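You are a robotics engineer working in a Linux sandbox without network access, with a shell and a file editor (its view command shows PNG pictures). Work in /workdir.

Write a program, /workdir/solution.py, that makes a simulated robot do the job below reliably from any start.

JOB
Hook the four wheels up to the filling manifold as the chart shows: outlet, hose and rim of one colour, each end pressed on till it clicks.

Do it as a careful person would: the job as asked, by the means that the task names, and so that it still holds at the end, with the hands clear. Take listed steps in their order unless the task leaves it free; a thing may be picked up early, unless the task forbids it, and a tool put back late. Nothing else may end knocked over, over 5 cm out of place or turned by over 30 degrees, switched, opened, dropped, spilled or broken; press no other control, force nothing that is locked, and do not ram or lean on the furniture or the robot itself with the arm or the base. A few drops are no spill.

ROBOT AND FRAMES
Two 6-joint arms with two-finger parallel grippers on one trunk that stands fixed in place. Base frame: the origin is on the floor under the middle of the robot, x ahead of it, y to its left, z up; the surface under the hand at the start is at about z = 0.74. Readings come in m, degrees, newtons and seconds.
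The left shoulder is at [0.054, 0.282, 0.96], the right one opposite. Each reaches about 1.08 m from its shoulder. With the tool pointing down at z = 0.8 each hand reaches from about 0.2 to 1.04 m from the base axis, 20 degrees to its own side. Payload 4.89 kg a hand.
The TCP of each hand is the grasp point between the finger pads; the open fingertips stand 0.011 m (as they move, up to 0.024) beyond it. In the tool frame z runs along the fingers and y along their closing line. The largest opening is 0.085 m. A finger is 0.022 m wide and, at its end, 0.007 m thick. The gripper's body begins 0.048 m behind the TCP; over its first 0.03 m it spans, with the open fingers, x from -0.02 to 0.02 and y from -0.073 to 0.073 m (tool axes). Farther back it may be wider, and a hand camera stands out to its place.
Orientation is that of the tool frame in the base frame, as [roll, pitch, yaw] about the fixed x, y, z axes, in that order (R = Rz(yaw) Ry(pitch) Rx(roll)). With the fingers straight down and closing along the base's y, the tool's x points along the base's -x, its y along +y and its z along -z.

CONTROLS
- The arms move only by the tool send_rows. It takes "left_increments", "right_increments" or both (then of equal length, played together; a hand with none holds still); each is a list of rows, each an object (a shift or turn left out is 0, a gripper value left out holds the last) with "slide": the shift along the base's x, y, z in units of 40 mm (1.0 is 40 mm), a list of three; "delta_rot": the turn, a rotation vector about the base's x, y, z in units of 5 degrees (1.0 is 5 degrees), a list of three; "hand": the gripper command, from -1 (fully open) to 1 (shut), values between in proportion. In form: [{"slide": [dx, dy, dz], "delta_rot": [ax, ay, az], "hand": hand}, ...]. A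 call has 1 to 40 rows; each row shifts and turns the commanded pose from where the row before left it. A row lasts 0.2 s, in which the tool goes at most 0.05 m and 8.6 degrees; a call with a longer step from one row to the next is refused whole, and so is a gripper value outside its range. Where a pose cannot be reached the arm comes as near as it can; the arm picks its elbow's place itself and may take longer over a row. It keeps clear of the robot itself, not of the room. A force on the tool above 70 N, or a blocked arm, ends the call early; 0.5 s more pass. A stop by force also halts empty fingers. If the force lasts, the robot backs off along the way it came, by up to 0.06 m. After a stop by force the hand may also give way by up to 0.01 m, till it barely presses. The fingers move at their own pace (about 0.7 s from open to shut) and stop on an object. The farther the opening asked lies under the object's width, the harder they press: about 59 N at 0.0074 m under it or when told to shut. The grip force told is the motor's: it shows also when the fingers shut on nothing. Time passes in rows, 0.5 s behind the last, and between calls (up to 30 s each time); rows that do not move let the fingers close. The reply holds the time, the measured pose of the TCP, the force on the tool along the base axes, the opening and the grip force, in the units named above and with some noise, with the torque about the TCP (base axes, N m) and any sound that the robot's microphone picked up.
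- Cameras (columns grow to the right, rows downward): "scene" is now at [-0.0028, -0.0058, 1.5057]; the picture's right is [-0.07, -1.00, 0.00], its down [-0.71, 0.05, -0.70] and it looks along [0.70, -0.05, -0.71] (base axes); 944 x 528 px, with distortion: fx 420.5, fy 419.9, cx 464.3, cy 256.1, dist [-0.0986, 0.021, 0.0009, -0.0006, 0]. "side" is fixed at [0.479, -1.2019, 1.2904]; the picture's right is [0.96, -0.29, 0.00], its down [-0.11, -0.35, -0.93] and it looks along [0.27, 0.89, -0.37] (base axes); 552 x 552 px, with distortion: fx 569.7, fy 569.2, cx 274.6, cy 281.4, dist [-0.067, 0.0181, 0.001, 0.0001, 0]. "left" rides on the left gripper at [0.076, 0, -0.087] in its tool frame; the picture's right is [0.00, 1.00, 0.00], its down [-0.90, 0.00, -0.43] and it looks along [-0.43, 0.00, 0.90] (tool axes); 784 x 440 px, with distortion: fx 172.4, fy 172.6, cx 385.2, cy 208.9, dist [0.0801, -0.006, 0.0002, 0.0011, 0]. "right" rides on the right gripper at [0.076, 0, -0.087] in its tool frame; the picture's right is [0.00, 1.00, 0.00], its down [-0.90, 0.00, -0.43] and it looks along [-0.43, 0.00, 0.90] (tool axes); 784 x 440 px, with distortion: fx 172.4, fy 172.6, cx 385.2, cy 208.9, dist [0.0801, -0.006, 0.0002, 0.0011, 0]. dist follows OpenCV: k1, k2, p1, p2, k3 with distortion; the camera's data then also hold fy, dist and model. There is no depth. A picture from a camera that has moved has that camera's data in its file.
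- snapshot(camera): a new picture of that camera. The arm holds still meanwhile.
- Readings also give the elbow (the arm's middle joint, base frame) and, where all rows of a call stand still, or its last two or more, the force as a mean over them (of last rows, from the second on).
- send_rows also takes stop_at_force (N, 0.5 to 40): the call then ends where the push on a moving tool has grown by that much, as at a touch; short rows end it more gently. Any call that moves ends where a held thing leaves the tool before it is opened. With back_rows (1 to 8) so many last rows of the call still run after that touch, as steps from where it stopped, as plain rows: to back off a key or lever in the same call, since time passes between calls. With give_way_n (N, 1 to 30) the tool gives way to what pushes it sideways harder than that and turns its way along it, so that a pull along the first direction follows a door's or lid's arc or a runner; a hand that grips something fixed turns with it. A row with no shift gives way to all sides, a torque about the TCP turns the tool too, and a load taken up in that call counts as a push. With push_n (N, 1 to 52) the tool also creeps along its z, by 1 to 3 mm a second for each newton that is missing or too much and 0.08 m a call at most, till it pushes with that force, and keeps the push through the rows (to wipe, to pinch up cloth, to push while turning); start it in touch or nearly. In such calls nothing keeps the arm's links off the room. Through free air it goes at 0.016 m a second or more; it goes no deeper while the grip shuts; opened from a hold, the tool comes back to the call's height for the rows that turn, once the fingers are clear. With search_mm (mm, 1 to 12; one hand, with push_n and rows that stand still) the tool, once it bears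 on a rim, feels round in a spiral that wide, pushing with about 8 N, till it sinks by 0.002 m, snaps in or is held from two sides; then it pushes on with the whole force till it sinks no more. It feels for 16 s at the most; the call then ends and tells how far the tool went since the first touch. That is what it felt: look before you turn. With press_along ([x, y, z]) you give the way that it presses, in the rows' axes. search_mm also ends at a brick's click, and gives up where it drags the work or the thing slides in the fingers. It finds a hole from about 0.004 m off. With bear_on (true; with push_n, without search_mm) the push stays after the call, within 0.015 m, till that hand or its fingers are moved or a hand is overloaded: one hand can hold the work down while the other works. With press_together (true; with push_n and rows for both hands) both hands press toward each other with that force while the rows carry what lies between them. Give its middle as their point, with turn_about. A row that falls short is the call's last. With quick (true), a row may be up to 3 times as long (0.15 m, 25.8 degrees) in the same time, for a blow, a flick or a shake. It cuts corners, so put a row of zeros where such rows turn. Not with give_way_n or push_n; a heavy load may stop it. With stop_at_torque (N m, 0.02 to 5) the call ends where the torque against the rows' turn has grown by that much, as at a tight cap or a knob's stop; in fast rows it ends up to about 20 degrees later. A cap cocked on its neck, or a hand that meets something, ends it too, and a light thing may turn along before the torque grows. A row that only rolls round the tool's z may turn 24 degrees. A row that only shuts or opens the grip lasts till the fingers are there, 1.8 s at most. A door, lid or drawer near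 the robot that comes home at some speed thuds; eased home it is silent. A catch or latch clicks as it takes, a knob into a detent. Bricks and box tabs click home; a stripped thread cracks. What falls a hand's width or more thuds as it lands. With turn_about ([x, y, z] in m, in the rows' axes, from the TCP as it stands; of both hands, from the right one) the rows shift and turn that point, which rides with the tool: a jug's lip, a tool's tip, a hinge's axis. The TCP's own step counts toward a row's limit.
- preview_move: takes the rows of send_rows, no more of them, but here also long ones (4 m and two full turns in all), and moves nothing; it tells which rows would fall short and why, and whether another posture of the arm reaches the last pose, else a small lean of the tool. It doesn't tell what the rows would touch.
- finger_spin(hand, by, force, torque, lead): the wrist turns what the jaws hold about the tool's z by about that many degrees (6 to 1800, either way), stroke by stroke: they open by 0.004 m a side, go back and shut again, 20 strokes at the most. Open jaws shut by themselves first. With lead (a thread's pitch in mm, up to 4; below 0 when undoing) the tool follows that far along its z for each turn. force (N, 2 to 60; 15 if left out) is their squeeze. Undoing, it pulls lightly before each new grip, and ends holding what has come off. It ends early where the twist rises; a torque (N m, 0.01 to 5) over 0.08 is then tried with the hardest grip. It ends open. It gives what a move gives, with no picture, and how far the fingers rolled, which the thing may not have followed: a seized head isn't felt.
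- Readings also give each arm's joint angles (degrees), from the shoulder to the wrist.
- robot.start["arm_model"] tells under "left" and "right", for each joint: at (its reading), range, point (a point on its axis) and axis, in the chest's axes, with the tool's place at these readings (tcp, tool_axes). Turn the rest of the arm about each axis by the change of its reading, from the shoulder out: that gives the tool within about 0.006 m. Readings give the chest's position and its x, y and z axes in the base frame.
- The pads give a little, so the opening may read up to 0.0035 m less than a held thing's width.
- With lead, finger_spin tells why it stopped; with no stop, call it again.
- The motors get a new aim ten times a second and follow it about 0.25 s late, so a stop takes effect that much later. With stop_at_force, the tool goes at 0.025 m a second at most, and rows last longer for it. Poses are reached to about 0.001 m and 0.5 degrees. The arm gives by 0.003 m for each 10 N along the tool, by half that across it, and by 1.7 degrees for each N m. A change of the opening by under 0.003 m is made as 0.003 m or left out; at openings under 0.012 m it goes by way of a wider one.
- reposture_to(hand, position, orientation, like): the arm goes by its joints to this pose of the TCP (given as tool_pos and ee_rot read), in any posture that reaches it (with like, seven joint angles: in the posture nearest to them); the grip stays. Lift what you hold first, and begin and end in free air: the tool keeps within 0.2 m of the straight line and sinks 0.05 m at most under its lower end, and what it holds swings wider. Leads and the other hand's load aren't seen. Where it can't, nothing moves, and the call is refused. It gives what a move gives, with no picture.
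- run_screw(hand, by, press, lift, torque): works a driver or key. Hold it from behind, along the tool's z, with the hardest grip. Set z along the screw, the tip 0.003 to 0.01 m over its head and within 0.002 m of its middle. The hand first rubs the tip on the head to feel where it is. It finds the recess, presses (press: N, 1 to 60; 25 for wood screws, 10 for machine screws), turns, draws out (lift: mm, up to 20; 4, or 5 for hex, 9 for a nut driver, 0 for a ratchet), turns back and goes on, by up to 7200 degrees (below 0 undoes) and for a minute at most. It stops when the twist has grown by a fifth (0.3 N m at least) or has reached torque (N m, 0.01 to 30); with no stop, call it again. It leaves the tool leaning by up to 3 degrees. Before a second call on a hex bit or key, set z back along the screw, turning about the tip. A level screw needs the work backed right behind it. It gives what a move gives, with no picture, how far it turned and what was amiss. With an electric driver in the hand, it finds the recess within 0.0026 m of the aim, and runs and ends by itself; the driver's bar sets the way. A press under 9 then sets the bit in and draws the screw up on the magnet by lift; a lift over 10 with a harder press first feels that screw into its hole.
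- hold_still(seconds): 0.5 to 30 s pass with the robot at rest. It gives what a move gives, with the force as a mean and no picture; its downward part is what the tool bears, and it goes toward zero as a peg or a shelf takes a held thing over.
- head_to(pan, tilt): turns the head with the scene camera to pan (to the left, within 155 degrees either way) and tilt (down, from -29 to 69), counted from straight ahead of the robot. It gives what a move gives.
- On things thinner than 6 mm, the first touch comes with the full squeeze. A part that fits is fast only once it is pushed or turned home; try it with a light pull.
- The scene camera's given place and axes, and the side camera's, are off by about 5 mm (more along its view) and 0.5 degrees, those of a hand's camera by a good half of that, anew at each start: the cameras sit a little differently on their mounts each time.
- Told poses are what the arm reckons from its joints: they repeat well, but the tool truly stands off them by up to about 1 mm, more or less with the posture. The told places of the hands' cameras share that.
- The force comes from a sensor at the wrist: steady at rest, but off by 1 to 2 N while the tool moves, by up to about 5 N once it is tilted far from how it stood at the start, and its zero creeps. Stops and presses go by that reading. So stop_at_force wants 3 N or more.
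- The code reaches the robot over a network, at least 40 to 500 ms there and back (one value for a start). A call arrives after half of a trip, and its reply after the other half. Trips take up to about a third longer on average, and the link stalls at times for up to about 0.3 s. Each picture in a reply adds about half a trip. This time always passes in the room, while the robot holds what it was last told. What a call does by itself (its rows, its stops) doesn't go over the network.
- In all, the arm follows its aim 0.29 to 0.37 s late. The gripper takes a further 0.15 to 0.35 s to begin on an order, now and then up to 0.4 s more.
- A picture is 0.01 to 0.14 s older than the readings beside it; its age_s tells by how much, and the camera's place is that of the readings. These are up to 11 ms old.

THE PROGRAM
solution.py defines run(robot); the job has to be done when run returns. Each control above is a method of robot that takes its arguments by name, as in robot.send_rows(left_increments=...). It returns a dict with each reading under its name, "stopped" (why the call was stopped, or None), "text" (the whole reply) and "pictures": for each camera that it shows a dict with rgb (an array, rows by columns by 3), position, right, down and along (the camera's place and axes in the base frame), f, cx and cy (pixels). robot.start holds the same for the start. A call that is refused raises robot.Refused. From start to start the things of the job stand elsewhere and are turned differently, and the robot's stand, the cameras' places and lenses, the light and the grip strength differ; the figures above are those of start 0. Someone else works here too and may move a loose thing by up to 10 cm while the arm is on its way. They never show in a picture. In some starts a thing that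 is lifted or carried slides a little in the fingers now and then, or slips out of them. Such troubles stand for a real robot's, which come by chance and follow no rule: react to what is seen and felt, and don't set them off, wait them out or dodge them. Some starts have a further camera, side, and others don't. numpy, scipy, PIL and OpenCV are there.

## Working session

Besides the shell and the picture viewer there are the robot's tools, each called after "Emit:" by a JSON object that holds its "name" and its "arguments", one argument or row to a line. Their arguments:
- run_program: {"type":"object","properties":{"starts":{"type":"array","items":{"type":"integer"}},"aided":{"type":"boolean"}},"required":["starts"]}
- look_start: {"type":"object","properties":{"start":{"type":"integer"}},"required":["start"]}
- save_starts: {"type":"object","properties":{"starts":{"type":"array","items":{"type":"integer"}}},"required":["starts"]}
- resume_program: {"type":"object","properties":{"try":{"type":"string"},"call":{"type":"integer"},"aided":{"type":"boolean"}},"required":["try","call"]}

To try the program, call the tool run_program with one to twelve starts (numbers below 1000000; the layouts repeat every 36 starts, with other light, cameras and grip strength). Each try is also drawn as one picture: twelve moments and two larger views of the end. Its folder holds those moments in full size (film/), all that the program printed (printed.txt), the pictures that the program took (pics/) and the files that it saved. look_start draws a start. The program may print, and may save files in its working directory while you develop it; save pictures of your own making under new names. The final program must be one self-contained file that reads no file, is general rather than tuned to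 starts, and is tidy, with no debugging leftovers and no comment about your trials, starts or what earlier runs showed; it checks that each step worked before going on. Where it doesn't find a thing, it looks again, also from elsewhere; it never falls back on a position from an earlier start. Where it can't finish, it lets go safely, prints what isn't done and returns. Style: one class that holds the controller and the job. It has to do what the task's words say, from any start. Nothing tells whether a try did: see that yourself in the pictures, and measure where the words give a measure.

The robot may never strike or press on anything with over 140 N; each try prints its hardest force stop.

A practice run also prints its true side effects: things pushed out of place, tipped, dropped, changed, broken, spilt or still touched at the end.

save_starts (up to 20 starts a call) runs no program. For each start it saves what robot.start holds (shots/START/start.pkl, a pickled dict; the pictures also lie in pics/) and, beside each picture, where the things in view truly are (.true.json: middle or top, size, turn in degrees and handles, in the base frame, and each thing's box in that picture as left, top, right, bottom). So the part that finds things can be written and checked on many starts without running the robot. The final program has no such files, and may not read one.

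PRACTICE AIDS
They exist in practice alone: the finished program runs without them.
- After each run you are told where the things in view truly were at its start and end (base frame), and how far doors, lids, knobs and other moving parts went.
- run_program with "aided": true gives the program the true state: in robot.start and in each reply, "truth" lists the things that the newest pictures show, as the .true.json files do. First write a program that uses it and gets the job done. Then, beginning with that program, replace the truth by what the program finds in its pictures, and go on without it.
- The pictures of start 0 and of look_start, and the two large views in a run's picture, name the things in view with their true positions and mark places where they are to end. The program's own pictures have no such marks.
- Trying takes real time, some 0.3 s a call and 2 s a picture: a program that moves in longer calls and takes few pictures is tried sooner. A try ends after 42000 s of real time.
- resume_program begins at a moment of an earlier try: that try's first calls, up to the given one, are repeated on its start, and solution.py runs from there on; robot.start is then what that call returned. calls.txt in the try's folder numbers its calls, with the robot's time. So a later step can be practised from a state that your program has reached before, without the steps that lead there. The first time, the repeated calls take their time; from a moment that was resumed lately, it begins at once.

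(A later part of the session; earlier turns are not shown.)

```bash
cd /workdir && cat src/c_find.py
```

```text
# ---------------------------------------------------------------- finding the work

def seen_at(views, images, points):
    """The mean of one image for each view at some points, over the views that show them."""
    total, count = 0, 0.2
    for view, image in zip(views, images):
        uv = project(view, points)
        weight = sample(view.open, uv)
        total, count = total + weight * sample(image, uv), count + weight
    return total / count


def table_grid(z, step):
    return np.stack(np.meshgrid(np.arange(0.45, 1.25, step), np.arange(-0.8, 0.8, step), [z], indexing="ij"), -1)[:, :, 0]


def ring_mean(image, step, inner, outer):
    span = np.arange(-int(outer / step), int(outer / step) + 1) * step
    distance = np.hypot(*np.meshgrid(span, span))
    ring = ((distance >= inner) & (distance <= outer)).astype(float)
    return cv2.filter2D(image, -1, ring / ring.sum())


def darkness(view, colour):
    return np.clip((0.42 - view.value) / 0.2, 0, 1) * (1 - view.paint[colour])


def find_wheel(views, colour):
    """The middle of the rim of this colour: a painted disc inside a dark tyre."""
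    step = 0.003
    grid = table_grid(RIM_TOP, step)
    paint = seen_at(views, [view.paint[colour] for view in views], grid)
    dark = seen_at(views, [darkness(view, colour) for view in views], grid)
    score = ring_mean(paint, step, 0.04, RIM_RADIUS) * ring_mean(dark, step, RIM_RADIUS + 0.001, 0.075)
    if score.max() < 0.2:
        return None
    best = grid[np.unravel_index(score.argmax(), score.shape)]
    weight = np.clip(score - 0.9 * score.max(), 0, None) * (np.linalg.norm(grid - best, axis=-1) < 0.02)
    return np.tensordot(weight, grid, 2) / weight.sum()


def rim_mask(view, wheel, radius, grow=0):
    return outline_mask(view.value.shape, [project(view, cone(wheel, UP, 0, 0, radius))], grow)


def find_valve(views, colour, wheel):
    """The top of a wheel's valve, from its black stem against the rim."""
    dark = [darkness(view, colour) for view in views]
    inside = [view.open * rim_mask(view, wheel, RIM_RADIUS - 0.004) for view in views]
    places = np.array([wheel + radius * level(angle) for angle in range(0, 360, 3)
                       for radius in VALVE_OFFSET + np.array([-0.003, 0, 0.003])])
    stems = places[:, None] + np.linspace(-0.015, 0.022, 8)[:, None] * UP
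    score = seen_at(views, [image * mask for image, mask in zip(dark, inside)], stems).mean(1)
    start = at_height(places[score.argmax()], VALVE_TOP)

    def solids(x):
        top = start + (x[0], x[1], 0)
        return [(cone(top, DOWN, 0.011, STEM_LENGTH, 0.005, 0.0062), [1])]

    patches = [patch_around(view, solids((0, 0))[0][0], [image], mask) for view, image, mask in zip(views, dark, inside)]
    patches = [patch for patch in patches if patch]
    if len(patches) < 2:
        return None
    x, misfit = fit_solids(solids, patches, [0.004, 0.004])
    return start + (x[0], x[1], 0) if misfit < 0.8 else None


def outlet_solids(top):
    """An outlet's brass mouth and nut and its painted sleeve, with their values as (paint, brass)."""
    return [(cone(top, DOWN, 0, 0.002, 0.0085), (0, 1)), (cone(top, DOWN, 0.002, 0.016, 0.012), (1, 0)),
            (cone(top, DOWN, 0.016, 0.028, 0.0095), (0, 1))]


def find_manifold(views, wheels):
    """The middle and the direction of the row of outlets, and the top of the outlet of each colour."""
    step = 0.003
    grid = table_grid(OUTLET_TOP - 0.008, step)
    maps = []
    for colour in PAINT:
        paint = seen_at(views, [view.paint[colour] for view in views], grid)
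        paint[np.linalg.norm(grid - wheels[colour], axis=-1) < TYRE_RADIUS] = 0
        maps.append(ring_mean(paint, step, 0.008, 0.013) - ring_mean(paint, step, 0.02, 0.028))
    slots = (np.arange(4) - 1.5) * OUTLET_PITCH
    best = Record(score=0.8)
    for yaw in range(0, 180, 2):
        moved = [[np.roll(image, -np.round(slot * level(yaw)[:2] / step).astype(int), (0, 1)) for image in maps]
                 for slot in slots]
        cell = np.unravel_index(np.sum([np.max(slot, 0) for slot in moved], 0).argmax(), maps[0].shape)
        for order in permutations(range(4)):
            score = sum(moved[slot][colour][cell] for colour, slot in enumerate(order))
            if score > best.score:
                best = Record(score=score, middle=at_height(grid[cell], OUTLET_TOP), yaw=yaw, slots=slots[list(order)])
    if best.score <= 0.8:
        return None

    def tops(x):
        return best.middle + (x[0], x[1], 0) + best.slots[:, None] * level(best.yaw + np.degrees(x[2]))

    def solids(x):
        channel = dict(zip(PAINT, np.eye(4)))
        return [(points, paint * channel[colour] + brass * channel["yellow"])
                for colour, top in zip(PAINT, tops(x)) for points, (paint, brass) in outlet_solids(top)]

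    patches = [patch_around(view, np.vstack([points for points, _ in outlet_solids(top)]), view.paint.values(), view.open)
               for view in views for top in tops(np.zeros(3))]
    x, _ = fit_solids(solids, [patch for patch in patches if patch], [0.004, 0.004, 0.06])
    along = level(best.yaw + np.degrees(x[2]))
    return Record(middle=tops(x).mean(0), along=along, front=np.cross(UP, along), outlets=dict(zip(PAINT, tops(x))))
```

```bash
cd /workdir && cat src/c_find2.py
```

```text
def clearance(scene, points):
    """How far points lie outside the wheels, the valves, the manifold and the hose ends that are on."""
    def outside(sideways, top):
        above = points[..., 2] - top
        return np.hypot(np.maximum(sideways, 0), np.maximum(above, 0)) + np.minimum(np.maximum(sideways, above), 0)

    def post(place, radius, top):
        return outside(np.hypot(points[..., 0] - place[0], points[..., 1] - place[1]) - radius, top)

    manifold = scene.manifold
    along = np.abs((points - manifold.middle) @ manifold.along)
    before = (points - manifold.middle) @ manifold.front
    gaps = [outside(np.maximum(along - 0.102, np.abs(before) - 0.018), TABLE + 0.04),
            outside(np.maximum(along - 0.117, np.abs(before) - 0.026), TABLE + 0.007),
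            outside(np.maximum(along - 0.008, np.abs(before + 0.033) - 0.033), TABLE + 0.032)]
    for colour in PAINT:
        gaps += [post(scene.wheels[colour], TYRE_RADIUS, TYRE_TOP), post(scene.sockets[colour, "chuck"], 0.0065, VALVE_TOP),
                 post(scene.sockets[colour, "plug"], 0.012, OUTLET_TOP)]
    for colour, kind in scene.on:
        gaps.append(post(scene.sockets[colour, kind], 0.0105, FITTING[kind].seated + 0.035))
    return np.min(gaps, 0)


def other_end(kind):
    return "chuck" if kind == "plug" else "plug"


def seated_middle(scene, colour, kind):
    return at_height(scene.sockets[colour, kind], FITTING[kind].seated)


def hose_pixels(view, scene, colour):
    """Where a view can show a hose of this colour: not where fixed things have the same colour."""
    fixed = [cone(scene.wheels[colour], UP, 0, 0, RIM_RADIUS + 0.003)]
    fixed += [cone(top, DOWN, 0, 0.03, 0.013) for (paint, kind), top in scene.sockets.items()
              if kind == "plug" and colour in (paint, "yellow")]
    if colour == "yellow":
        fixed.append(cone(at_height(scene.manifold.middle, TABLE + 0.022), scene.manifold.front, -0.016, -0.036, 0.011))
    return view.open * ~outline_mask(view.value.shape, [project(view, points) for points in fixed], 1)


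def brass_of_others(scene):
    """The brass collars of the chucks found so far, which pass for yellow paint."""
    return ([fit.middle + 0.017 * fit.axis for fit in scene.ends.values() if fit.kind == "chuck"]
            + [scene.sockets[end] for end in scene.on if end[0] != "yellow" and end[1] == "chuck"])


def trace_hose(views, scene, colour):
    """Points where the views agree on this colour, and how thick the painted thing is at each."""
    masks = [hose_pixels(view, scene, colour) for view in views]
    paints = [view.paint[colour] * mask for view, mask in zip(views, masks)]
    radii = [cv2.distanceTransform((paint > 0.5).astype(np.uint8), cv2.DIST_L2, 5) for paint in paints]
    near = [cv2.GaussianBlur(paint, (0, 0), 1.0) for paint in paints]
    heights = TABLE + np.arange(0.004, 0.27, 0.002)
    points, thickness = [np.zeros((0, 3))], [np.zeros(0)]
    for view, radius in zip(views, radii):
        ridge = (radius > 0) & (radius >= cv2.dilate(radius, np.ones((3, 3), np.uint8)) - 0.5)
        rows, columns = np.nonzero(ridge)
        _, some = np.unique(rows // 3 * 1000 + columns // 3, return_index=True)
        if not len(some):
            continue
        rays = rays_of(view, np.column_stack([columns[some], rows[some]]))
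        rays = rays[rays[:, 2] < -0.35 * np.linalg.norm(rays, axis=1)]
        line = view.place + rays[:, None] * ((heights - view.place[2]) / rays[:, 2:])[..., None]
        shown = seen = width = 0
        for other, mask, paint, size in zip(views, masks, near, radii):
            uv = project(other, line)
            depth = (line - other.place) @ other.axes[2]
            stretch = 1 + other.lens.dist[0] * np.minimum(((line - other.place) ** 2).sum(-1) / depth ** 2 - 1, 4)
            hit = np.minimum(sample(paint, uv) / 0.8, 1)
            shown, seen = shown + hit, seen + sample(mask, uv)
            width = width + hit * (sample(size, uv) - 0.5) * depth / other.lens.f / stretch
        width = width / (shown + 1e-6)
        score = shown / (seen + 1) - 0.3 * (heights - TABLE) + 10 * np.minimum(width, 0.008)
        score[:, :4] += 0.08
        offset = line - scene.manifold.middle
        score[(np.abs(offset @ scene.manifold.front + 0.04) > 0.35) | (np.abs(offset @ scene.manifold.along) > 0.65)] = 0
        score[clearance(scene, line) < -0.025] = 0
        best = np.arange(len(line)), score.argmax(1)
        sure = (score[best] > 0.6) & (shown[best] > 1.7)
        points.append(line[best][sure])
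        thickness.append(2 * width[best][sure])
    points, thickness = np.vstack(points), np.concatenate(thickness)
    dense = cKDTree(points).query_ball_point(points, 0.008, return_length=True) >= 4
    for place in brass_of_others(scene) if colour == "yellow" else ():
        dense &= np.linalg.norm(points - place, axis=1) > 0.012
    seats = [top for socket, top in scene.sockets.items() if socket in scene.on and socket[0] == colour]
    borne = np.any([points[:, 2] < TABLE + 0.13] + [np.linalg.norm(points - top, axis=1) < 0.26 for top in seats], 0)
    return points[dense & borne], thickness[dense & borne]


def thinned(points):
    """One point for each small cell, without those that stand alone or in small specks."""
    if not len(points):
        return points
    points = points[np.unique(np.round(points / 0.005), axis=0, return_index=True)[1]]
    gaps = np.linalg.norm(points[:, None] - points, axis=-1)
    count, groups = connected_components(gaps < 0.015, directed=False)
    sizes = np.array([gaps[groups == group][:, groups == group].max() for group in range(count)])
    return points[(np.bincount(groups)[groups] >= 6) & (sizes[groups] > 0.024)]


def fitting_solids(colour, kind, middle, axis):
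    """A hose end's parts, with their values as (its paint, brass)."""
    yellow = int(colour == "yellow")
    values = {"paint": (1, yellow), "brass": (0.7 * yellow, 0.7), "steel": (0, 0)}
    return [(cone(middle, axis, start, end, radius), values[material]) for start, end, radius, material in FITTING[kind].parts]


def fitting_patches(views, scene, colour, middle, axis=None):
    """The pixels around a hose end in each view, without those in which other things may hide it."""
    outline = middle + 0.03 * DIRECTIONS[::7] if axis is None else cone(middle, axis, -0.026, 0.028, 0.013)
    patches = []
    for view in views:
        patch = patch_around(view, outline, [view.paint[colour], view.paint["yellow"]], hose_pixels(view, scene, colour))
        if patch:
            rays = rays_of(view, patch.uv)
            rays /= np.linalg.norm(rays, axis=1)[:, None]
            ranges = np.linalg.norm(middle - view.place) - np.arange(0.015, 0.1, 0.008)
            patch.weight = patch.weight * (clearance(scene, view.place + rays[:, None] * ranges[:, None]).min(1) > -0.001)
            if colour != "yellow":
                patch.ground[:, 1] = patch.shown[:, 1]
            if patch.weight.mean() > 0.3:
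                patches.append(patch)
    return patches


def rest_height(kind, axis):
    """How high the middle of a hose end lies when the end touches the table."""
    return TABLE + max(radius * np.hypot(*axis[:2]) - along * axis[2]
                       for *ends, radius, _ in FITTING[kind].parts[2:] for along in ends)


def fit_fitting(patches, colour, kind, middle, axis, spread=(0.006, 0.006, 0.006, 0.5, 0.5), toward=None, resting=False):
    """The pose of a hose end near a guess, free or resting on the table.

    The spread is along it, up (or toward a given side), sideways, and for its turns up and sideways.
    """
    up, sideways = across(axis) if toward is None else frame(axis, toward).T[:2]

    def pose(x):
        place, way = middle + x[:3] @ [axis, up, sideways], unit(axis + x[3:] @ [up, sideways])
        return at_height(place, rest_height(kind, way)) if resting else place, way

    x, misfit = fit_solids(lambda x: fitting_solids(colour, kind, *pose(x)), patches, spread)
    return Record(colour=colour, kind=kind, middle=pose(x)[0], axis=pose(x)[1], misfit=misfit)


def rested(patches, fit):
    """A hose end is taken to rest on the table, and to lie flat, where that fits about as well."""
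    gap = fit.middle[2] - rest_height(fit.kind, fit.axis)
    if 0.002 < abs(gap) < 0.01:
        resting = fit_fitting(patches, fit.colour, fit.kind, fit.middle, fit.axis, resting=True)
        fit = resting if gap < 0 or resting.misfit < fit.misfit + 0.03 else fit
    if gap < 0.01 and abs(fit.axis[2]) < 0.35:
        flat = fit_fitting(patches, fit.colour, fit.kind, fit.middle, unit(fit.axis * (1, 1, 0)),
                           (0.004, 1e-6, 0.004, 1e-5, 0.3), resting=True)
        if flat.misfit < fit.misfit + (0.1 if fit.axis[2] > 0 else 0.02) or abs(fit.axis[2]) < 0.07:
            return flat
    return fit


def best_fit(fits):
    return min(fits, key=lambda fit: fit.misfit)


def settled(patches, fit):
    """A hose end fitted anew after each view is allowed its own small error of aim."""
    solids = fitting_solids(fit.colour, fit.kind, fit.middle, fit.axis)
    for patch in patches:
        sight = fit.middle - patch.view.place
        aside = np.array(across(unit(sight)))
        x, _ = fit_solids(lambda x: [(points + x @ aside, values) for points, values in solids], [patch], [0.001, 0.001], 3)
        x = x / max(1, np.linalg.norm(x) / (0.006 * np.linalg.norm(sight)))
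        patch.uv = patch.uv + project(patch.view, fit.middle) - project(patch.view, fit.middle + x @ aside)
    return fit_fitting(patches, fit.colour, fit.kind, fit.middle, fit.axis)


def likely_axes(views, scene, colour, middle):
    """Some directions in which a hose end about a place may point, from where paint shows behind it."""
    tails = middle + DIRECTIONS[:, None] * np.array([-0.05, -0.04, -0.033, -0.028, -0.008, 0.008, 0.03])[:, None]
    paint = seen_at(views, [view.paint[colour] * hose_pixels(view, scene, colour) for view in views], tails)
    score = paint @ [0.4, 0.6, 0.8, 0.6, 0.5, 0.5, -0.5]
    score[middle[2] - 0.02 * np.abs(DIRECTIONS[:, 2]) < TABLE - 0.002] -= 1
    axes = []
    while len(axes) < 8:
        axes.append(DIRECTIONS[score.argmax()])
        score[DIRECTIONS @ axes[-1] > 0.9] = -9
    return axes


def fittings_near(views, scene, colour, middle, kinds):
    """The hose ends of some kinds that fit well about a place, whichever way they point."""
    views = sorted(views, key=lambda view: np.linalg.norm(view.place - middle))
    first, *axes = likely_axes(views, scene, colour, middle)
    around, fits = fitting_patches(views, scene, colour, middle)[:4], []
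    for kind in kinds if len(around) > 1 else ():
        axes.sort(key=lambda axis: misfit_of(fitting_solids(colour, kind, middle, axis), around))
        rough = best_fit(fit_fitting(around, colour, kind, middle, axis) for axis in [first] + axes[:2])
        if (colour, kind) == ("yellow", "chuck"):
            rough = best_fit([rough, fit_fitting(around, colour, kind, rough.middle - 0.008 * rough.axis, rough.axis)])
        patches = fitting_patches(views, scene, colour, rough.middle, rough.axis)[:7]
        patches.sort(key=lambda patch: misfit_of(fitting_solids(colour, kind, rough.middle, rough.axis), [patch]))
        if len(patches) > 1 and rough.misfit < GOOD_FIT + 0.2:
            clear = patches[:len(patches) - len(patches) // 4]
            fit = rested(clear, settled(clear, fit_fitting(clear, colour, kind, rough.middle, rough.axis)))
            fit.misfit = misfit_of(fitting_solids(colour, kind, fit.middle, fit.axis), patches)
            fits.append(fit)
    return [fit for fit in fits if fit.misfit < GOOD_FIT]


def find_fittings(views, scene, colour, points, thickness):
    """The loose ends of a hose, from the thick places among its points, the low ones first."""
    thick = (thickness > 0.0095) & (thickness < 0.026) & (clearance(scene, points) > -0.02)
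    for socket, top in scene.sockets.items():
        thick &= np.linalg.norm(points - top - 0.015 * UP * (socket in scene.on), axis=1) > 0.02
    points = points[thick]
    weights = (thickness[thick] - 0.0085) ** 2 * np.where(points[:, 2] < TABLE + 0.035, 1, 0.05)
    kinds, fits, best = [kind for kind in FITTING if (colour, kind) not in scene.on], [], []
    for _ in range(8):
        if len(points) < 2 or sum(fit.misfit < GOOD_FIT - 0.1 for fit in best) == len(kinds):
            break
        near = np.linalg.norm(points[:, None] - points, axis=-1) < 0.012
        group = near[(near @ weights).argmax()]
        middle = np.average(points[group], 0, weights[group])
        rest = np.linalg.norm(points - middle, axis=1) > 0.024
        points, weights = points[rest], weights[rest]
        fits += fittings_near(views, scene, colour, middle, kinds)
        pairs = [pair for pair in permutations(fits, 2)
                 if pair[0].kind != pair[1].kind and np.linalg.norm(pair[0].middle - pair[1].middle) > 0.018]
        best = min([[fit] for fit in fits] + pairs, default=[],
                   key=lambda choice: sum(fit.misfit - GOOD_FIT for fit in choice))
    return best


def refit(view, scene, fit):
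    """A hose end fitted anew in one close view, which leaves its depth and slope; None if it is gone or the other end."""
    toward = view.place - fit.middle if abs(fit.axis[2]) > 0.4 else None
    for _ in range(2):
        patches = fitting_patches([view], scene, fit.colour, fit.middle, fit.axis)
        if not patches:
            return None
        fit = fit_fitting(patches, fit.colour, fit.kind, fit.middle, fit.axis, (0.003, 0.0001, 0.003, 0.003, 0.1), toward)
    other = fitting_solids(fit.colour, other_end(fit.kind), fit.middle, fit.axis)
    return fit if fit.misfit < min(GOOD_FIT + 0.1, misfit_of(other, patches) + 0.03) else None


def held_pose(view, fit, held):
    """Where a hose end has slid to between the fingers, in the tool frame; None if it does not show there."""
    position, rotation = view.tool

    def solids(slide):
        middle = position + rotation @ (held.middle + slide * held.axis)
        return fitting_solids(fit.colour, fit.kind, middle, rotation @ held.axis)

    in_shade = [np.minimum(2.5 * view.paint[colour], 1) for colour in (fit.colour, "yellow")]
    patch = patch_around(view, np.vstack([points for slide in (-0.008, 0.008) for points, _ in solids(slide)]),
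                         in_shade, view.open)
    if not patch:
        return None
    if fit.colour != "yellow":
        patch.ground[:, 1] = patch.shown[:, 1]
    rough = min(np.linspace(-0.012, 0.012, 13), key=lambda slide: misfit_of(solids(slide), [patch]))
    x, misfit = fit_solids(lambda x: solids(rough + x[0]), [patch], [0.003])
    return Record(middle=held.middle + (rough + x[0]) * held.axis, axis=held.axis) if misfit < 0.72 else None


def is_bare(views, scene, colour, kind):
    """Whether the views show a socket without the coloured grip that would stand on it."""
    points, balance = seated_middle(scene, colour, kind) + np.array([[0], [0.005]]) * UP, 0
    for view in views:
        uv = project(view, points)
        paint = {name: np.minimum(2 * sample(image, uv), 1) for name, image in view.paint.items()}
        bare = np.maximum(1 - sum(paint.values()), 0)
        balance += np.mean(sample(hose_pixels(view, scene, colour), uv) * (bare - paint[colour]))
    return balance > 0.75
```

```bash
cd /workdir && cat src/d_arm.py src/e_plan.py
```

```text
# ---------------------------------------------------------------- the arms

def leaning(azimuth, lean):
    """The tool pointing down with its camera looking toward an azimuth, leaning that way by some degrees."""
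    return turn(UP, azimuth) @ turn((0, 1, 0), -lean) @ np.diag([-1.0, 1.0, -1.0])


def posture(hand, position, rotation):
    """The arm at a pose: its wrist angles, the middles of its wrist joints and the reach it has to spare."""
    side, z = SIDE[hand], rotation[:, 2]
    last = position - 0.2418 * z
    from_base = last - (0.06, 0.42 * side, 0.96)
    heading = azimuth_of(from_base) + side * np.degrees(np.arcsin(min(0.134 / np.hypot(*from_base[:2]), 1)))
    ahead, left = level(heading), level(heading + 90)
    link = unit(np.cross(z, left))
    middle = last - 0.1 * link
    span = np.hypot((from_base - 0.1 * link) @ ahead, middle[2] - 0.96)
    angles = np.degrees([np.radians(heading), np.arctan2(link[2], link @ ahead), np.arcsin(z @ left),
                         np.arctan2(np.cross(link, rotation[:, 0]) @ z, -link @ rotation[:, 0])])
    return Record(angles=angles, joints=np.array([last, middle, middle + 0.127 * side * left]), spare=0.817 - span)


def wrist_rotation(angles):
    """The tool's rotation at the wrist angles that posture gives."""
    heading, pitch, sway, roll = angles
    return (Rotation.from_euler("ZYX", [heading, -pitch, sway], degrees=True).as_matrix()
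            @ turn(UP, roll) @ np.diag([-1.0, 1.0, -1.0]))


def reachable(hand, position, rotation, spare=0.012):
    arm = posture(hand, position, rotation)
    _, pitch, sway, roll = np.abs(arm.angles)
    return arm.spare > spare and pitch < 95 and sway < 72 and roll < 168


def within_reach(hand, pose):
    """The pose, drawn in toward the shoulder as far as the arm's reach asks."""
    position, rotation = pose
    inward = unit(np.array([0.06, 0.42 * SIDE[hand], position[2]]) - position)
    for _ in range(60):
        if posture(hand, position, rotation).spare > 0.014:
            break
        position = position + 0.01 * inward
    return position, rotation


def between(hand, start, end, step):
    """Poses from one to another, a row apart, with the wrist's joints turning evenly."""
    first, last = posture(hand, *start).angles, posture(hand, *end).angles
    count = 1 + int(max(np.linalg.norm(end[0] - start[0]) / step, np.abs(last - first).sum() / ROW_TURN))
    return [(start[0] + (end[0] - start[0]) * part, wrist_rotation(first + (last - first) * part))
            for part in np.arange(1, count + 1) / count]


def path_through(hand, poses, step):
    """Poses a row apart that lead through some given ones."""
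    return poses[:1] + [pose for start, end in zip(poses, poses[1:]) for pose in between(hand, start, end, step)]


def rows_through(poses):
    return [{"slide": ((p1 - p0) / 0.04).tolist(),
             "delta_rot": (Rotation.from_matrix(r1 @ r0.T).as_rotvec(degrees=True) / 5).tolist()}
            for (p0, r0), (p1, r1) in zip(poses, poses[1:])]


def grip_value(opening):
    return float(np.interp(opening, [0, 0.0195, 0.0405, OPEN], [1, 0.55, 0.05, -1]))


# ---------------------------------------------------------------- room for the gripper

@lru_cache
def gripper_points(opening):
    return np.vstack([block_points(block, 0.009) for block in gripper_blocks(opening)])


def placed(pose, points):
    return pose[0] + points @ pose[1].T


def moved(pose, offset):
    return pose[0] + offset, pose[1]


def count_inside(blocks, poses, points, margin=0.005):
    """How many of the points lie in or close to some blocks of the tool, in any of some poses."""
    x, y, z = np.array([(points - position) @ rotation for position, rotation in poses]).T
    inside = np.zeros(x.shape, bool)
    for one, other in np.array(blocks):
        part = np.clip((z - one[0]) / (other[0] - one[0]), 0, 1)
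        near_z, x0, x1, y0, y1 = (start + part * (end - start) for start, end in zip(one, other))
        inside |= np.max([np.abs(z - near_z), x0 - x, x - x1, y0 - y, y - y1], 0) < margin
    return inside.any(1).sum()


def room_of(scene, poses, opening):
    """The least gap between the gripper in some poses and the things that do not give way."""
    return clearance(scene, np.vstack([placed(pose, gripper_points(opening)) for pose in poses])).min()


def other_hoses(scene, colour):
    """Points on the hoses of the other colours and on their loose ends."""
    points = [cloud for paint, cloud in scene.hoses.items() if paint != colour]
    points += [cone(fit.middle, fit.axis, start, end, radius - 0.003)[::4] for fit in scene.ends.values()
               if fit.colour != colour for start, end, radius, _ in FITTING[fit.kind].parts]
    return np.vstack(points)


def can_reach(scene, hand, poses):
    """Whether an arm gets to all these poses with its wrist clear of the table and the work."""
    if not all(reachable(hand, *pose) for pose in poses):
        return False
    joints = np.vstack([posture(hand, *pose).joints for pose in poses])
    return min(clearance(scene, joints).min(), joints[:, 2].min() - TABLE) > 0.08


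def holding(held, place, azimuth, dip=90):
    """The tool's pose with the held end at a place, its tip dipping by some degrees, its hose toward an azimuth."""
    cos, sin = np.cos(np.radians(dip)), np.sin(np.radians(dip))
    rotation = (frame(sin * DOWN - cos * level(azimuth), cos * DOWN + sin * level(azimuth))
                @ frame(held.axis, np.array([0, 0, 1.0])).T)
    return place - rotation @ held.middle, rotation


def facing(pose):
    """The azimuth toward which a pose leads the hose of a held end."""
    return azimuth_of(np.cross(DOWN, pose[1][:, 1]))


def in_tool(pose, fit):
    return Record(middle=(fit.middle - pose[0]) @ pose[1], axis=fit.axis @ pose[1])


def pivoted(held, degrees):
    """A held end as it would sit between the pads if it were tipped toward the palm about its ferrule."""
    axis = turn((0, 1, 0), degrees) @ held.axis
    return Record(middle=held.middle + 0.02 * (axis - held.axis), axis=axis)


def grasps_of(scene, fit):
    """The ways to take a hose end, the fingers slanting so that its tip stands free, or else a piece of hose."""
    slants, least_depth = ((90, 65, 45), 0.002) if fit.kind == "hose" else ((45, 55, 65, 75), 0.0055)
    own = scene.hoses[fit.colour]
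    soft = np.vstack([other_hoses(scene, fit.colour), own[np.linalg.norm(own - fit.middle, axis=1) > 0.045]])
    soft = soft[np.linalg.norm((soft - fit.middle)[:, :2], axis=1) < 0.2]
    up, sideways = across(fit.axis)
    options = []
    for slant, roll in product(slants, range(-180, 180, 12)):
        inward = -np.cos(np.radians(roll)) * up - np.sin(np.radians(roll)) * sideways
        rotation = frame(np.cos(np.radians(slant)) * fit.axis + np.sin(np.radians(slant)) * inward, fit.axis)
        corner = fit.middle + fit.axis * min(0, 0.016 - 0.022 * np.sin(np.radians(slant)))
        touching = corner - rotation @ (-0.011, 0, finger_reach(GRIP_WIDTH)), rotation
        for opening in (0.036, 0.027):
            lowest = min(placed(touching, gripper_points(width))[:, 2].min() for width in (opening, GRIP_WIDTH))
            depth = min(0.012, (lowest - TABLE - 0.0012) / max(-inward[2], 0.05))
            if depth < least_depth or inward[2] > 0.3:
                continue
            pose = moved(touching, inward * depth)
            way_in = [moved(pose, -inward * back) for back in (0, 0.012, 0.03, APPROACH)]
            room = room_of(scene, way_in[::2], opening)
            if room < 0.002:
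                continue
            way_in += [moved(way_in[-1], rise * UP) for rise in (0.03, 0.07, 0.11, 0.15)]
            tip = finger_reach(opening)
            jaws = [[(z, -0.011, 0.011, -opening / 2 - 0.008, opening / 2 + 0.008) for z in (tip, tip - 0.035)]]
            cost = (0.05 * abs(slant - slants[0]) + 400 * max(least_depth + 0.002 - depth, 0) + 0.6 * (opening < 0.03)
                    + 300 * max(0.008 - room, 0) + 0.5 * (1 + rotation[2, 2]) + 0.003 * abs(roll)
                    + count_inside(jaws, [pose], soft, 0.0035)
                    + 0.1 * count_inside(gripper_blocks(opening), way_in, soft))
            options.append(Record(pose=pose, inward=inward, opening=opening, slant=slant, cost=cost,
                                  held=in_tool(pose, fit)))
    return options


def best_grasp(scene, hand, grasps, luck):
    """The cheapest of some grasps that a hand can reach. Luck adds to each cost, so that a second try differs."""
    for grasp in sorted(grasps, key=lambda grasp: grasp.cost + luck()):
        if can_reach(scene, hand, [grasp.pose, moved(grasp.pose, -APPROACH * grasp.inward)]):
            return grasp
    return None


def seatings_of(scene, fit, held, opening=LET_GO):
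    """The azimuths from which a held end can be pressed on and left again, with what each costs."""
    place, soft = seated_middle(scene, fit.colour, fit.kind), other_hoses(scene, fit.colour)
    options = []
    for azimuth in range(-130, 131, 10):
        pose = holding(held, place, azimuth)
        way = [pose, moved(pose, 0.035 * UP), moved(pose, 0.075 * UP), moved(pose, 0.015 * UP - 0.04 * level(azimuth))]
        room = room_of(scene, way[::3], opening)
        if room > 0.002:
            cost = 300 * max(0.005 - room, 0) + 0.08 * count_inside(gripper_blocks(opening), way, soft)
            options.append(Record(azimuth=azimuth, place=place, way=way, cost=cost))
    return options


# ---------------------------------------------------------------- leading a hose

def hose_length(scene, colour):
    outer = np.linalg.norm(scene.sockets[colour, "plug"] - scene.manifold.middle) > OUTLET_PITCH
    return OUTER_HOSE if outer else INNER_HOSE


def anchor_of(scene, colour):
    """The socket of the end that is on, for a hose that is begun; None for a loose one."""
    return next((scene.sockets[colour, kind] for kind in FITTING if (colour, kind) in scene.on), None)


def loose_ends(scene, colour):
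    """Where the paint stops at those ends of a hose that were found lying loose."""
    return [fit.middle + 0.01 * fit.axis for fit in scene.ends.values() if fit.colour == colour]


def runs_from(points, place):
    """How far along a traced hose its points lie from the one nearest to a place."""
    gaps = np.linalg.norm(points[:, None] - points, axis=-1)
    links = np.maximum(gaps * (gaps < 0.02), minimum_spanning_tree(gaps).toarray())
    return dijkstra(links, directed=False, indices=np.linalg.norm(points - place, axis=1).argmin())


def far_end(scene, colour, place):
    """The end of a loose hose that lies farther along it from a place."""
    ends = loose_ends(scene, colour)
    points = np.vstack([scene.hoses[colour], place] + ends)
    runs = runs_from(points, place)
    if len(ends) == 2:
        return ends[runs[-2:].argmax()]
    return points[np.argmax(runs * (runs < hose_length(scene, colour) + 0.08))]


def lies_on(upper, lower):
    """Whether one traced hose lies across another."""
    def count_over(points, others):
        offsets = points[:, None] - others[others[:, 2] < TABLE + 0.03]
        near = (np.linalg.norm(offsets[..., :2], axis=-1) < 0.011) & (np.abs(offsets[..., 2]) < 0.025)
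        return ((offsets[..., 2] * near).sum(1) > 0.003 * near.sum(1)).sum()

    return count_over(upper, lower) > max(2, 1.5 * count_over(lower, upper))


def astray(scene, colour):
    """Whether a hose lies over or among the manifold and the wheels."""
    points = scene.hoses[colour]
    behind = (points - scene.manifold.middle) @ scene.manifold.front < 0.015
    return (behind & (clearance(scene, points * (1, 1, 0) + (TABLE + 0.03) * UP) < 0.005)).sum() > 5


def landing_cost(scene, colour, spot):
    """How ill a spot suits a hose's free end. It belongs on the open strip in front of the manifold."""
    spot = at_height(spot, TABLE + 0.01)
    offset = spot - scene.manifold.middle
    before, room = offset @ scene.manifold.front, clearance(scene, spot)
    if not 0.02 < before < 0.18 or abs(offset @ scene.manifold.along) > 0.56 or room < 0.02:
        return np.inf
    gaps = [np.linalg.norm(fit.middle - spot) for fit in scene.ends.values() if fit.colour != colour]
    crowd = sum((np.linalg.norm(points - spot, axis=1) < 0.025).sum() for paint, points in scene.hoses.items() if paint != colour)
    return (50 * max(0.06 - room, 0) + 50 * max(before - 0.125, 0) + 0.04 * crowd
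            + sum(30 * max(0.045 - gap, 0) for gap in gaps))


def span_of(link, height):
    """How far off on the table the free end of a taut hose lies when its other end is held at a height."""
    return np.sqrt(max(link ** 2 - (height - TABLE - 0.01) ** 2, 0))


def towed(scene, link, free, places):
    """Where a hose's free end comes to lie when the hose is led through some places, and what that way costs.

    It costs to draw the end over things, and to push the hose together or swing it round while its end lies.
    """
    path = np.vstack([np.linspace(start, end, 1 + int(np.linalg.norm(end - start) / 0.025), endpoint=False)
                      for start, end in zip(places, places[1:])] + [places[-1]])
    track = []
    for place in path:
        offset = (free - place) * (1, 1, 0)
        offset *= min(1, span_of(link, place[2]) / (np.linalg.norm(offset) + 1e-9))
        free = at_height(place + offset, max(TABLE + 0.01, place[2] - link))
        track.append(free)
    track = np.array(track)
    chords = (track - path) / link
    flatness = np.linalg.norm(chords[:, :2], axis=1)
    caught = sum(clearance(scene, path + part * link * chords) < 0.005 for part in (0.7, 0.85, 1))
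    snags = np.linalg.norm(np.diff(track[:, :2], axis=0), axis=1) @ (caught * flatness)[1:]
    pushed = np.maximum(-np.diff(np.linalg.norm(chords, axis=1)), 0).sum()
    swung = np.abs(wrap(np.diff(azimuth_of(chords.T)))) @ (np.minimum(flatness[1:], flatness[:-1]) > 0.15)
    return free, 10 * snags + 12 * pushed ** 2 + (swung / 90) ** 2


def hoisting(place, free, link):
    """Places that lift a hose from its near end until it hangs clear over where its free end lay."""
    top = at_height(free, TABLE + link + 0.06)
    return [at_height(top + np.cos(angle) * (place - top), place[2] + np.sin(angle) * (top[2] - place[2]))
            for angle in np.radians([22, 45, 68, 90])]


def lowering(landing, place, link):
    """Places that set a hanging hose's free end down on a spot and lay the hose, taut, toward a place."""
    foot, toward = at_height(landing, TABLE + 0.01), unit((place - landing) * (1, 1, 0))
    angles = np.linspace(np.pi / 2, np.arcsin((place[2] - foot[2]) / link), 5)[:-1]
    return [foot + (link + 0.05) * UP] + [foot + link * (np.cos(angle) * toward + np.sin(angle) * UP) for angle in angles]


def bearing(scene, offset):
    """The azimuth of an offset, counted from the manifold's front."""
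    return wrap(azimuth_of(offset) - azimuth_of(scene.manifold.front))


def sweeping(scene, anchor, start, end, radius, height):
    """Places that swing a hose round the end that is on, by the front, from one place toward another."""
    polar = [(bearing(scene, place - anchor), min(np.linalg.norm((place - anchor)[:2]), radius)) for place in (start, end)]
    return [at_height(anchor + distance * level(azimuth_of(scene.manifold.front) + angle), height)
            for angle, distance in np.linspace(*polar, 2 + int(abs(polar[1][0] - polar[0][0]) / 25))[:-1]]


def turned_to(anchor, places, azimuths):
    """For each place the azimuth between two given ones that faces an anchor best, beginning with the first."""
    return [azimuths[0]] + [np.clip(azimuth_of(anchor - place), min(azimuths), max(azimuths)) for place in places[1:]]


def way_of(places, azimuths, dips):
    """Places, each with an azimuth and a dip; those given run evenly from the first place to the last."""
    at = np.linspace(1, 0, len(places))[::-1]
    return list(zip(places, *(np.interp(at, np.linspace(0, 1, len(values)), values) for values in (azimuths, dips))))


def trails_of(scene, fit):
    """The ways for a hose's first end to its socket: dragging the hose along, or hanging it up and laying it anew."""
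    colour, front = fit.colour, scene.manifold.front
    over, link = at_height(scene.sockets[colour, fit.kind], CARRY), hose_length(scene, colour) - 0.027
    free, span = far_end(scene, colour, fit.middle), span_of(link, CARRY)
    trails = [Record(lift=[at_height(fit.middle, CARRY - 0.04)], carry=[over + before * front], cost=before)
              for before in (0.09, 0.13, 0.17)]
    for landing in (over + span * level(azimuth) for azimuth in range(-180, 180, 6)):
        if np.isfinite(landing_cost(scene, colour, landing)):
            trails.append(Record(lift=hoisting(fit.middle, free, link), carry=lowering(landing, over, link), cost=2.5))
    soft = other_hoses(scene, colour)
    onward = bearing(scene, scene.sockets[colour, other_end(fit.kind)] - over)
    for trail in trails:
        trail.landing, cost = towed(scene, link, free, [fit.middle] + trail.lift + trail.carry + [over])
        trail.azimuth = azimuth_of(trail.landing - over)
        slack = 1 - np.linalg.norm((trail.landing - over)[:2]) / span
        arch = np.linspace(over, trail.landing, 20)[1:15]
        trail.cost += (cost + landing_cost(scene, colour, trail.landing + 0.04 * slack * front)
                       + max(abs(bearing(scene, trail.landing - over) - onward) - 130, 0) / 25
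                       + 100 * max(0.012 - clearance(scene, arch).min(), 0)
                       + 0.2 * (cKDTree(soft).query(arch)[0] < 0.015).sum())
    return [trail for trail in trails if np.isfinite(trail.cost)]


def layings_of(scene, piece, free):
    """The ways to lay a hose that is held by a piece out straight, with its free end in front of the manifold."""
    manifold, colour, length = scene.manifold, piece.colour, hose_length(scene, piece.colour)
    anchor, layings = anchor_of(scene, colour), []
    if anchor is not None:
        run = length + 0.03 - piece.beyond
        radius, height = (np.interp(run, (0.08, 0.15, 0.22, 0.28, 0.35, 0.5), values) for values in
                          ((0.04, 0.105, 0.15, 0.21, 0.28, 0.43), (0.16, 0.145, 0.08, 0.025, 0.014, 0.014)))
        for angle in range(-180, 180, 6):
            place = at_height(anchor + radius * level(angle), TABLE + height)
            sweep = sweeping(scene, anchor, piece.middle, place, 0.55 * run, min(CARRY + piece.beyond, CARRY + 0.4 * run))
            cost = landing_cost(scene, colour, anchor + (length - 0.06) * level(angle))
            layings.append(Record(lift=sweep[:1], carry=sweep[1:], place=place, azimuth=wrap(angle + 180), cost=cost))
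        return [laying for laying in layings if np.isfinite(laying.cost)]
    link = length - 0.015 - piece.beyond
    ends = np.array([fit.middle for fit in scene.ends.values() if fit.colour != colour]).reshape(-1, 3)
    lying = cKDTree(other_hoses(scene, colour))
    for before, along, sign in product((0.07, 0.095, 0.12, 0.145), np.arange(-0.48, 0.49, 0.06), (1, -1)):
        place = at_height(manifold.middle + before * manifold.front + along * manifold.along, TABLE + 0.014)
        toward = sign * manifold.along
        near_cost = landing_cost(scene, colour, place - piece.beyond * toward)
        low = CARRY - 0.04 + piece.beyond
        for lift, carry, cost in (([at_height(piece.middle, low)], [at_height(place + 0.15 * toward, low)], 0),
                                  (hoisting(piece.middle, free, link), lowering(place + (link + 0.07) * toward, place, link), 2)):
            if np.isfinite(near_cost):
                landing, towing = towed(scene, link, free, [piece.middle] + lift + carry + [place])
                line = np.linspace(place, landing + 0.07 * unit(landing - place), 20)
                cost += (near_cost + towing + landing_cost(scene, colour, line[-1]) + 20 * (link - (landing - place) @ toward)
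                         + 100 * np.maximum(0.035 - np.linalg.norm(line[:, None] - ends, axis=-1).min(0), 0).sum()
                         + 0.4 * (lying.query(line)[0] < 0.018).sum())
                layings.append(Record(lift=lift, carry=carry, place=place, azimuth=azimuth_of(toward), cost=cost))
    return [laying for laying in layings if np.isfinite(laying.cost)]


# ---------------------------------------------------------------- plans

def turn_of(scene, colour):
    """How long a hose may wait. One that is begun goes first, then one that lies in the way.

    The others fill the row of outlets from its middle, so that no outlet is left between two hoses.
    """
    if anchor_of(scene, colour) is not None:
        return -30
    if astray(scene, colour):
        return -12
    taken = [scene.sockets[paint, "plug"] for paint, _ in scene.on] or [scene.manifold.middle]
    apart = np.linalg.norm(taken - scene.sockets[colour, "plug"], axis=1).min() > 1.2 * OUTLET_PITCH
    return 3 * (hose_length(scene, colour) == OUTER_HOSE) + 9 * apart


def ranked_tasks(scene):
    """A rank for each end to put on and each hose to lay anew. A hose that covers or crowds another may go before it."""
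    turns = {colour: turn_of(scene, colour) for colour in PAINT if any((colour, kind) not in scene.on for kind in FITTING)}
    pairs = list(permutations(turns, 2))
    covering = [(one, other) for one, other in pairs if lies_on(scene.hoses[one], scene.hoses[other])]
    crowding = [(one, other) for one, other in pairs for end in loose_ends(scene, other)
                if (np.linalg.norm(scene.hoses[one] - end, axis=1) < 0.03).any()]
    ranks = {}
    for colour, rank in turns.items():
        delay = 8 * any(other == colour for _, other in covering)
        ranks.update({end: rank + delay for end in scene.ends if end[0] == colour})
        ranks[colour, "hose"] = 4.5 + min([rank + delay] + [turns[other] + delay / 4 for one, other in covering + crowding if one == colour])
    return ranks


def cheapest(scene, plans):
    """The plan that costs least once its ways are turned into poses that the arm can reach; None if there is none."""
    best = Record(cost=np.inf)
    for plan in sorted(plans, key=lambda plan: plan.cost)[:200]:
        if plan.cost >= best.cost:
            break
        wanted = [holding(plan.grasp.held, *step) for step in plan.lift + plan.carry]
        poses = [within_reach(plan.hand, pose) for pose in wanted]
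        if can_reach(scene, plan.hand, poses) and room_of(scene, poses, GRIP_WIDTH) > 0:
            path = path_through(plan.hand, poses + [plan.goal], 0.03)
            plan.cost += (8 * sum(np.linalg.norm(pose[0] - aim[0]) for pose, aim in zip(poses, wanted))
                          + 0.08 * count_inside(gripper_blocks(GRIP_WIDTH), path, other_hoses(scene, plan.fit.colour)))
            plan.lift, plan.carry = poses[:len(plan.lift)], poses[len(plan.lift):]
            best = min(best, plan, key=lambda plan: plan.cost)
    return best if np.isfinite(best.cost) else None


def press_plan(scene, fit, luck):
    """The cheapest way to bring a hose end to its socket."""
    grasps, anchor = grasps_of(scene, fit), anchor_of(scene, fit.colour)
    trails = trails_of(scene, fit) if anchor is None else []
    plans = []
    for hand, slant in product(SIDE, sorted({grasp.slant for grasp in grasps})):
        grasp = best_grasp(scene, hand, [grasp for grasp in grasps if grasp.slant == slant], luck)
        for seating in seatings_of(scene, fit, grasp.held) if grasp else []:
            if not can_reach(scene, hand, seating.way):
                continue
            azimuths, upright = (facing(grasp.pose), seating.azimuth), 90 - slant
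            common = dict(hand=hand, fit=fit, grasp=grasp, seating=seating, goal=seating.way[2])
            cost = grasp.cost + seating.cost + luck() + 30 * max(0.04 - posture(hand, *seating.way[2]).spare, 0)
            for trail in trails:
                plans.append(Record(**common, lift=way_of(trail.lift, azimuths[:1], [upright]), landing=trail.landing,
                                    carry=way_of(trail.carry, azimuths[1:], [upright, 70]),
                                    cost=cost + trail.cost + (wrap(seating.azimuth - trail.azimuth) / 45) ** 2))
            for before in (0, 0.08) if anchor is not None else ():
                via = at_height(seating.place + before * scene.manifold.front, CARRY)
                sweep = sweeping(scene, anchor, fit.middle, via, hose_length(scene, fit.colour) - 0.12, CARRY)
                plans.append(Record(**common, lift=way_of(sweep[:1], azimuths[:1], [70]), landing=anchor,
                                    carry=way_of(sweep[1:] + [via], turned_to(anchor, sweep, azimuths)[1:] + [azimuths[1]], [90]),
                                    cost=cost + before + 0.3 * (wrap(seating.azimuth - azimuth_of(anchor - seating.place)) / 45) ** 2))
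    return cheapest(scene, plans)


def reseat_plan(scene, colour, kind, last_azimuth, luck):
    """The cheapest way to grip an end that stands in its socket by its ferrule, across the way it was last held.

    The pads then set it upright, and their lowest corners bear on its shoulder, so that it cannot slide.
    """
    scene = Record(**{**vars(scene), "on": scene.on - {(colour, kind)}})
    fit, axis = Record(colour=colour, kind=kind), unit([1, 0, 1])
    held = Record(axis=axis, middle=(0.011, 0, finger_reach(FERRULE_WIDTH)) - FITTING[kind].shoulder * axis)
    arch = scene.hoses[colour]
    arch = arch[np.linalg.norm((arch - scene.sockets[colour, kind])[:, :2], axis=1) > 0.025]
    opening = 0.056 if kind == "chuck" else LET_GO
    plans = [Record(hand=hand, fit=fit, seating=seating, opening=opening,
                    cost=seating.cost + luck() + 4 * (level(seating.azimuth) @ level(last_azimuth)) ** 2
                    + 0.08 * count_inside(gripper_blocks(opening), seating.way, arch) - SIDE[hand] * seating.place[1])
             for hand, seating in product(SIDE, seatings_of(scene, fit, held, opening)) if can_reach(scene, hand, seating.way)]
    return min(plans, key=lambda plan: plan.cost, default=None)


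def laying_plans(scene, hand, piece, grasp, layings):
    """Plans that lay a hose down in each of some ways, with one hand and one grasp."""
    plans, upright = [], 90 - grasp.slant
    for laying in layings:
        goal = holding(grasp.held, laying.place, laying.azimuth, 0)
        if can_reach(scene, hand, [goal]) and room_of(scene, [goal], LET_GO) > 0.004:
            azimuths = facing(grasp.pose), laying.azimuth
            turning = azimuths if anchor_of(scene, piece.colour) is not None else azimuths[1:]
            plans.append(Record(hand=hand, fit=piece, grasp=grasp, seating=None, goal=goal,
                                lift=way_of(laying.lift, azimuths[:1], [upright]),
                                carry=way_of(laying.carry + [laying.place + 0.04 * UP], turning, [upright, upright, 0]),
                                cost=grasp.cost + laying.cost + 30 * piece.beyond + abs(azimuths[1] - azimuths[0]) / 360))
    return plans


def pieces_of(scene, colour):
    """Straight pieces of a hose that might be gripped. Each points to the nearest free end, some way beyond it."""
    points, anchor, ends = scene.hoses[colour], anchor_of(scene, colour), loose_ends(scene, colour)
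    if len(points) < 10:
        return []
    if anchor is None:
        one = far_end(scene, colour, points.mean(0))
        ways, wanted = [runs_from(points, end) for end in (one, far_end(scene, colour, one))], (0.06, 0.1, 0.16)
    else:
        length = hose_length(scene, colour)
        ways = [runs_from(points, end) for end in ends] + [length + 0.05 - runs_from(points, anchor + 0.02 * UP)]
        wanted = np.arange(0.06, length - 0.07, 0.03)
    pieces = []
    for way, beyond in product(ways, wanted):
        near = np.abs(way - beyond) < 0.016
        if near.sum() >= 4 and np.ptp(points[near], axis=0).max() < 0.045:
            middle = points[near].mean(0)
            axis = unit((beyond - way[near]) @ (points[near] - middle))
            if middle[2] < TABLE + 0.008:
                middle, axis = at_height(middle, TABLE + HOSE_WIDTH / 2), unit(axis * (1, 1, 0))
            pieces.append(Record(colour=colour, kind="hose", middle=middle, axis=axis, beyond=beyond))
    return [piece for piece in pieces if all(np.linalg.norm(piece.middle - end) > 0.04 for end in ends)]


def shift_plan(scene, colour, luck):
    """The cheapest way to take a hose by a piece near its end and lay it out in front of the manifold."""
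    plans = []
    for piece in pieces_of(scene, colour):
        grasps = grasps_of(scene, piece)
        chosen = {hand: best_grasp(scene, hand, grasps, luck) for hand in SIDE}
        if any(chosen.values()):
            layings = layings_of(scene, piece, far_end(scene, colour, piece.middle + piece.beyond * piece.axis))
            for laying in layings:
                laying.cost += luck()
            plans += [plan for hand, grasp in chosen.items() if grasp for plan in laying_plans(scene, hand, piece, grasp, layings)]
    return cheapest(scene, plans)
```

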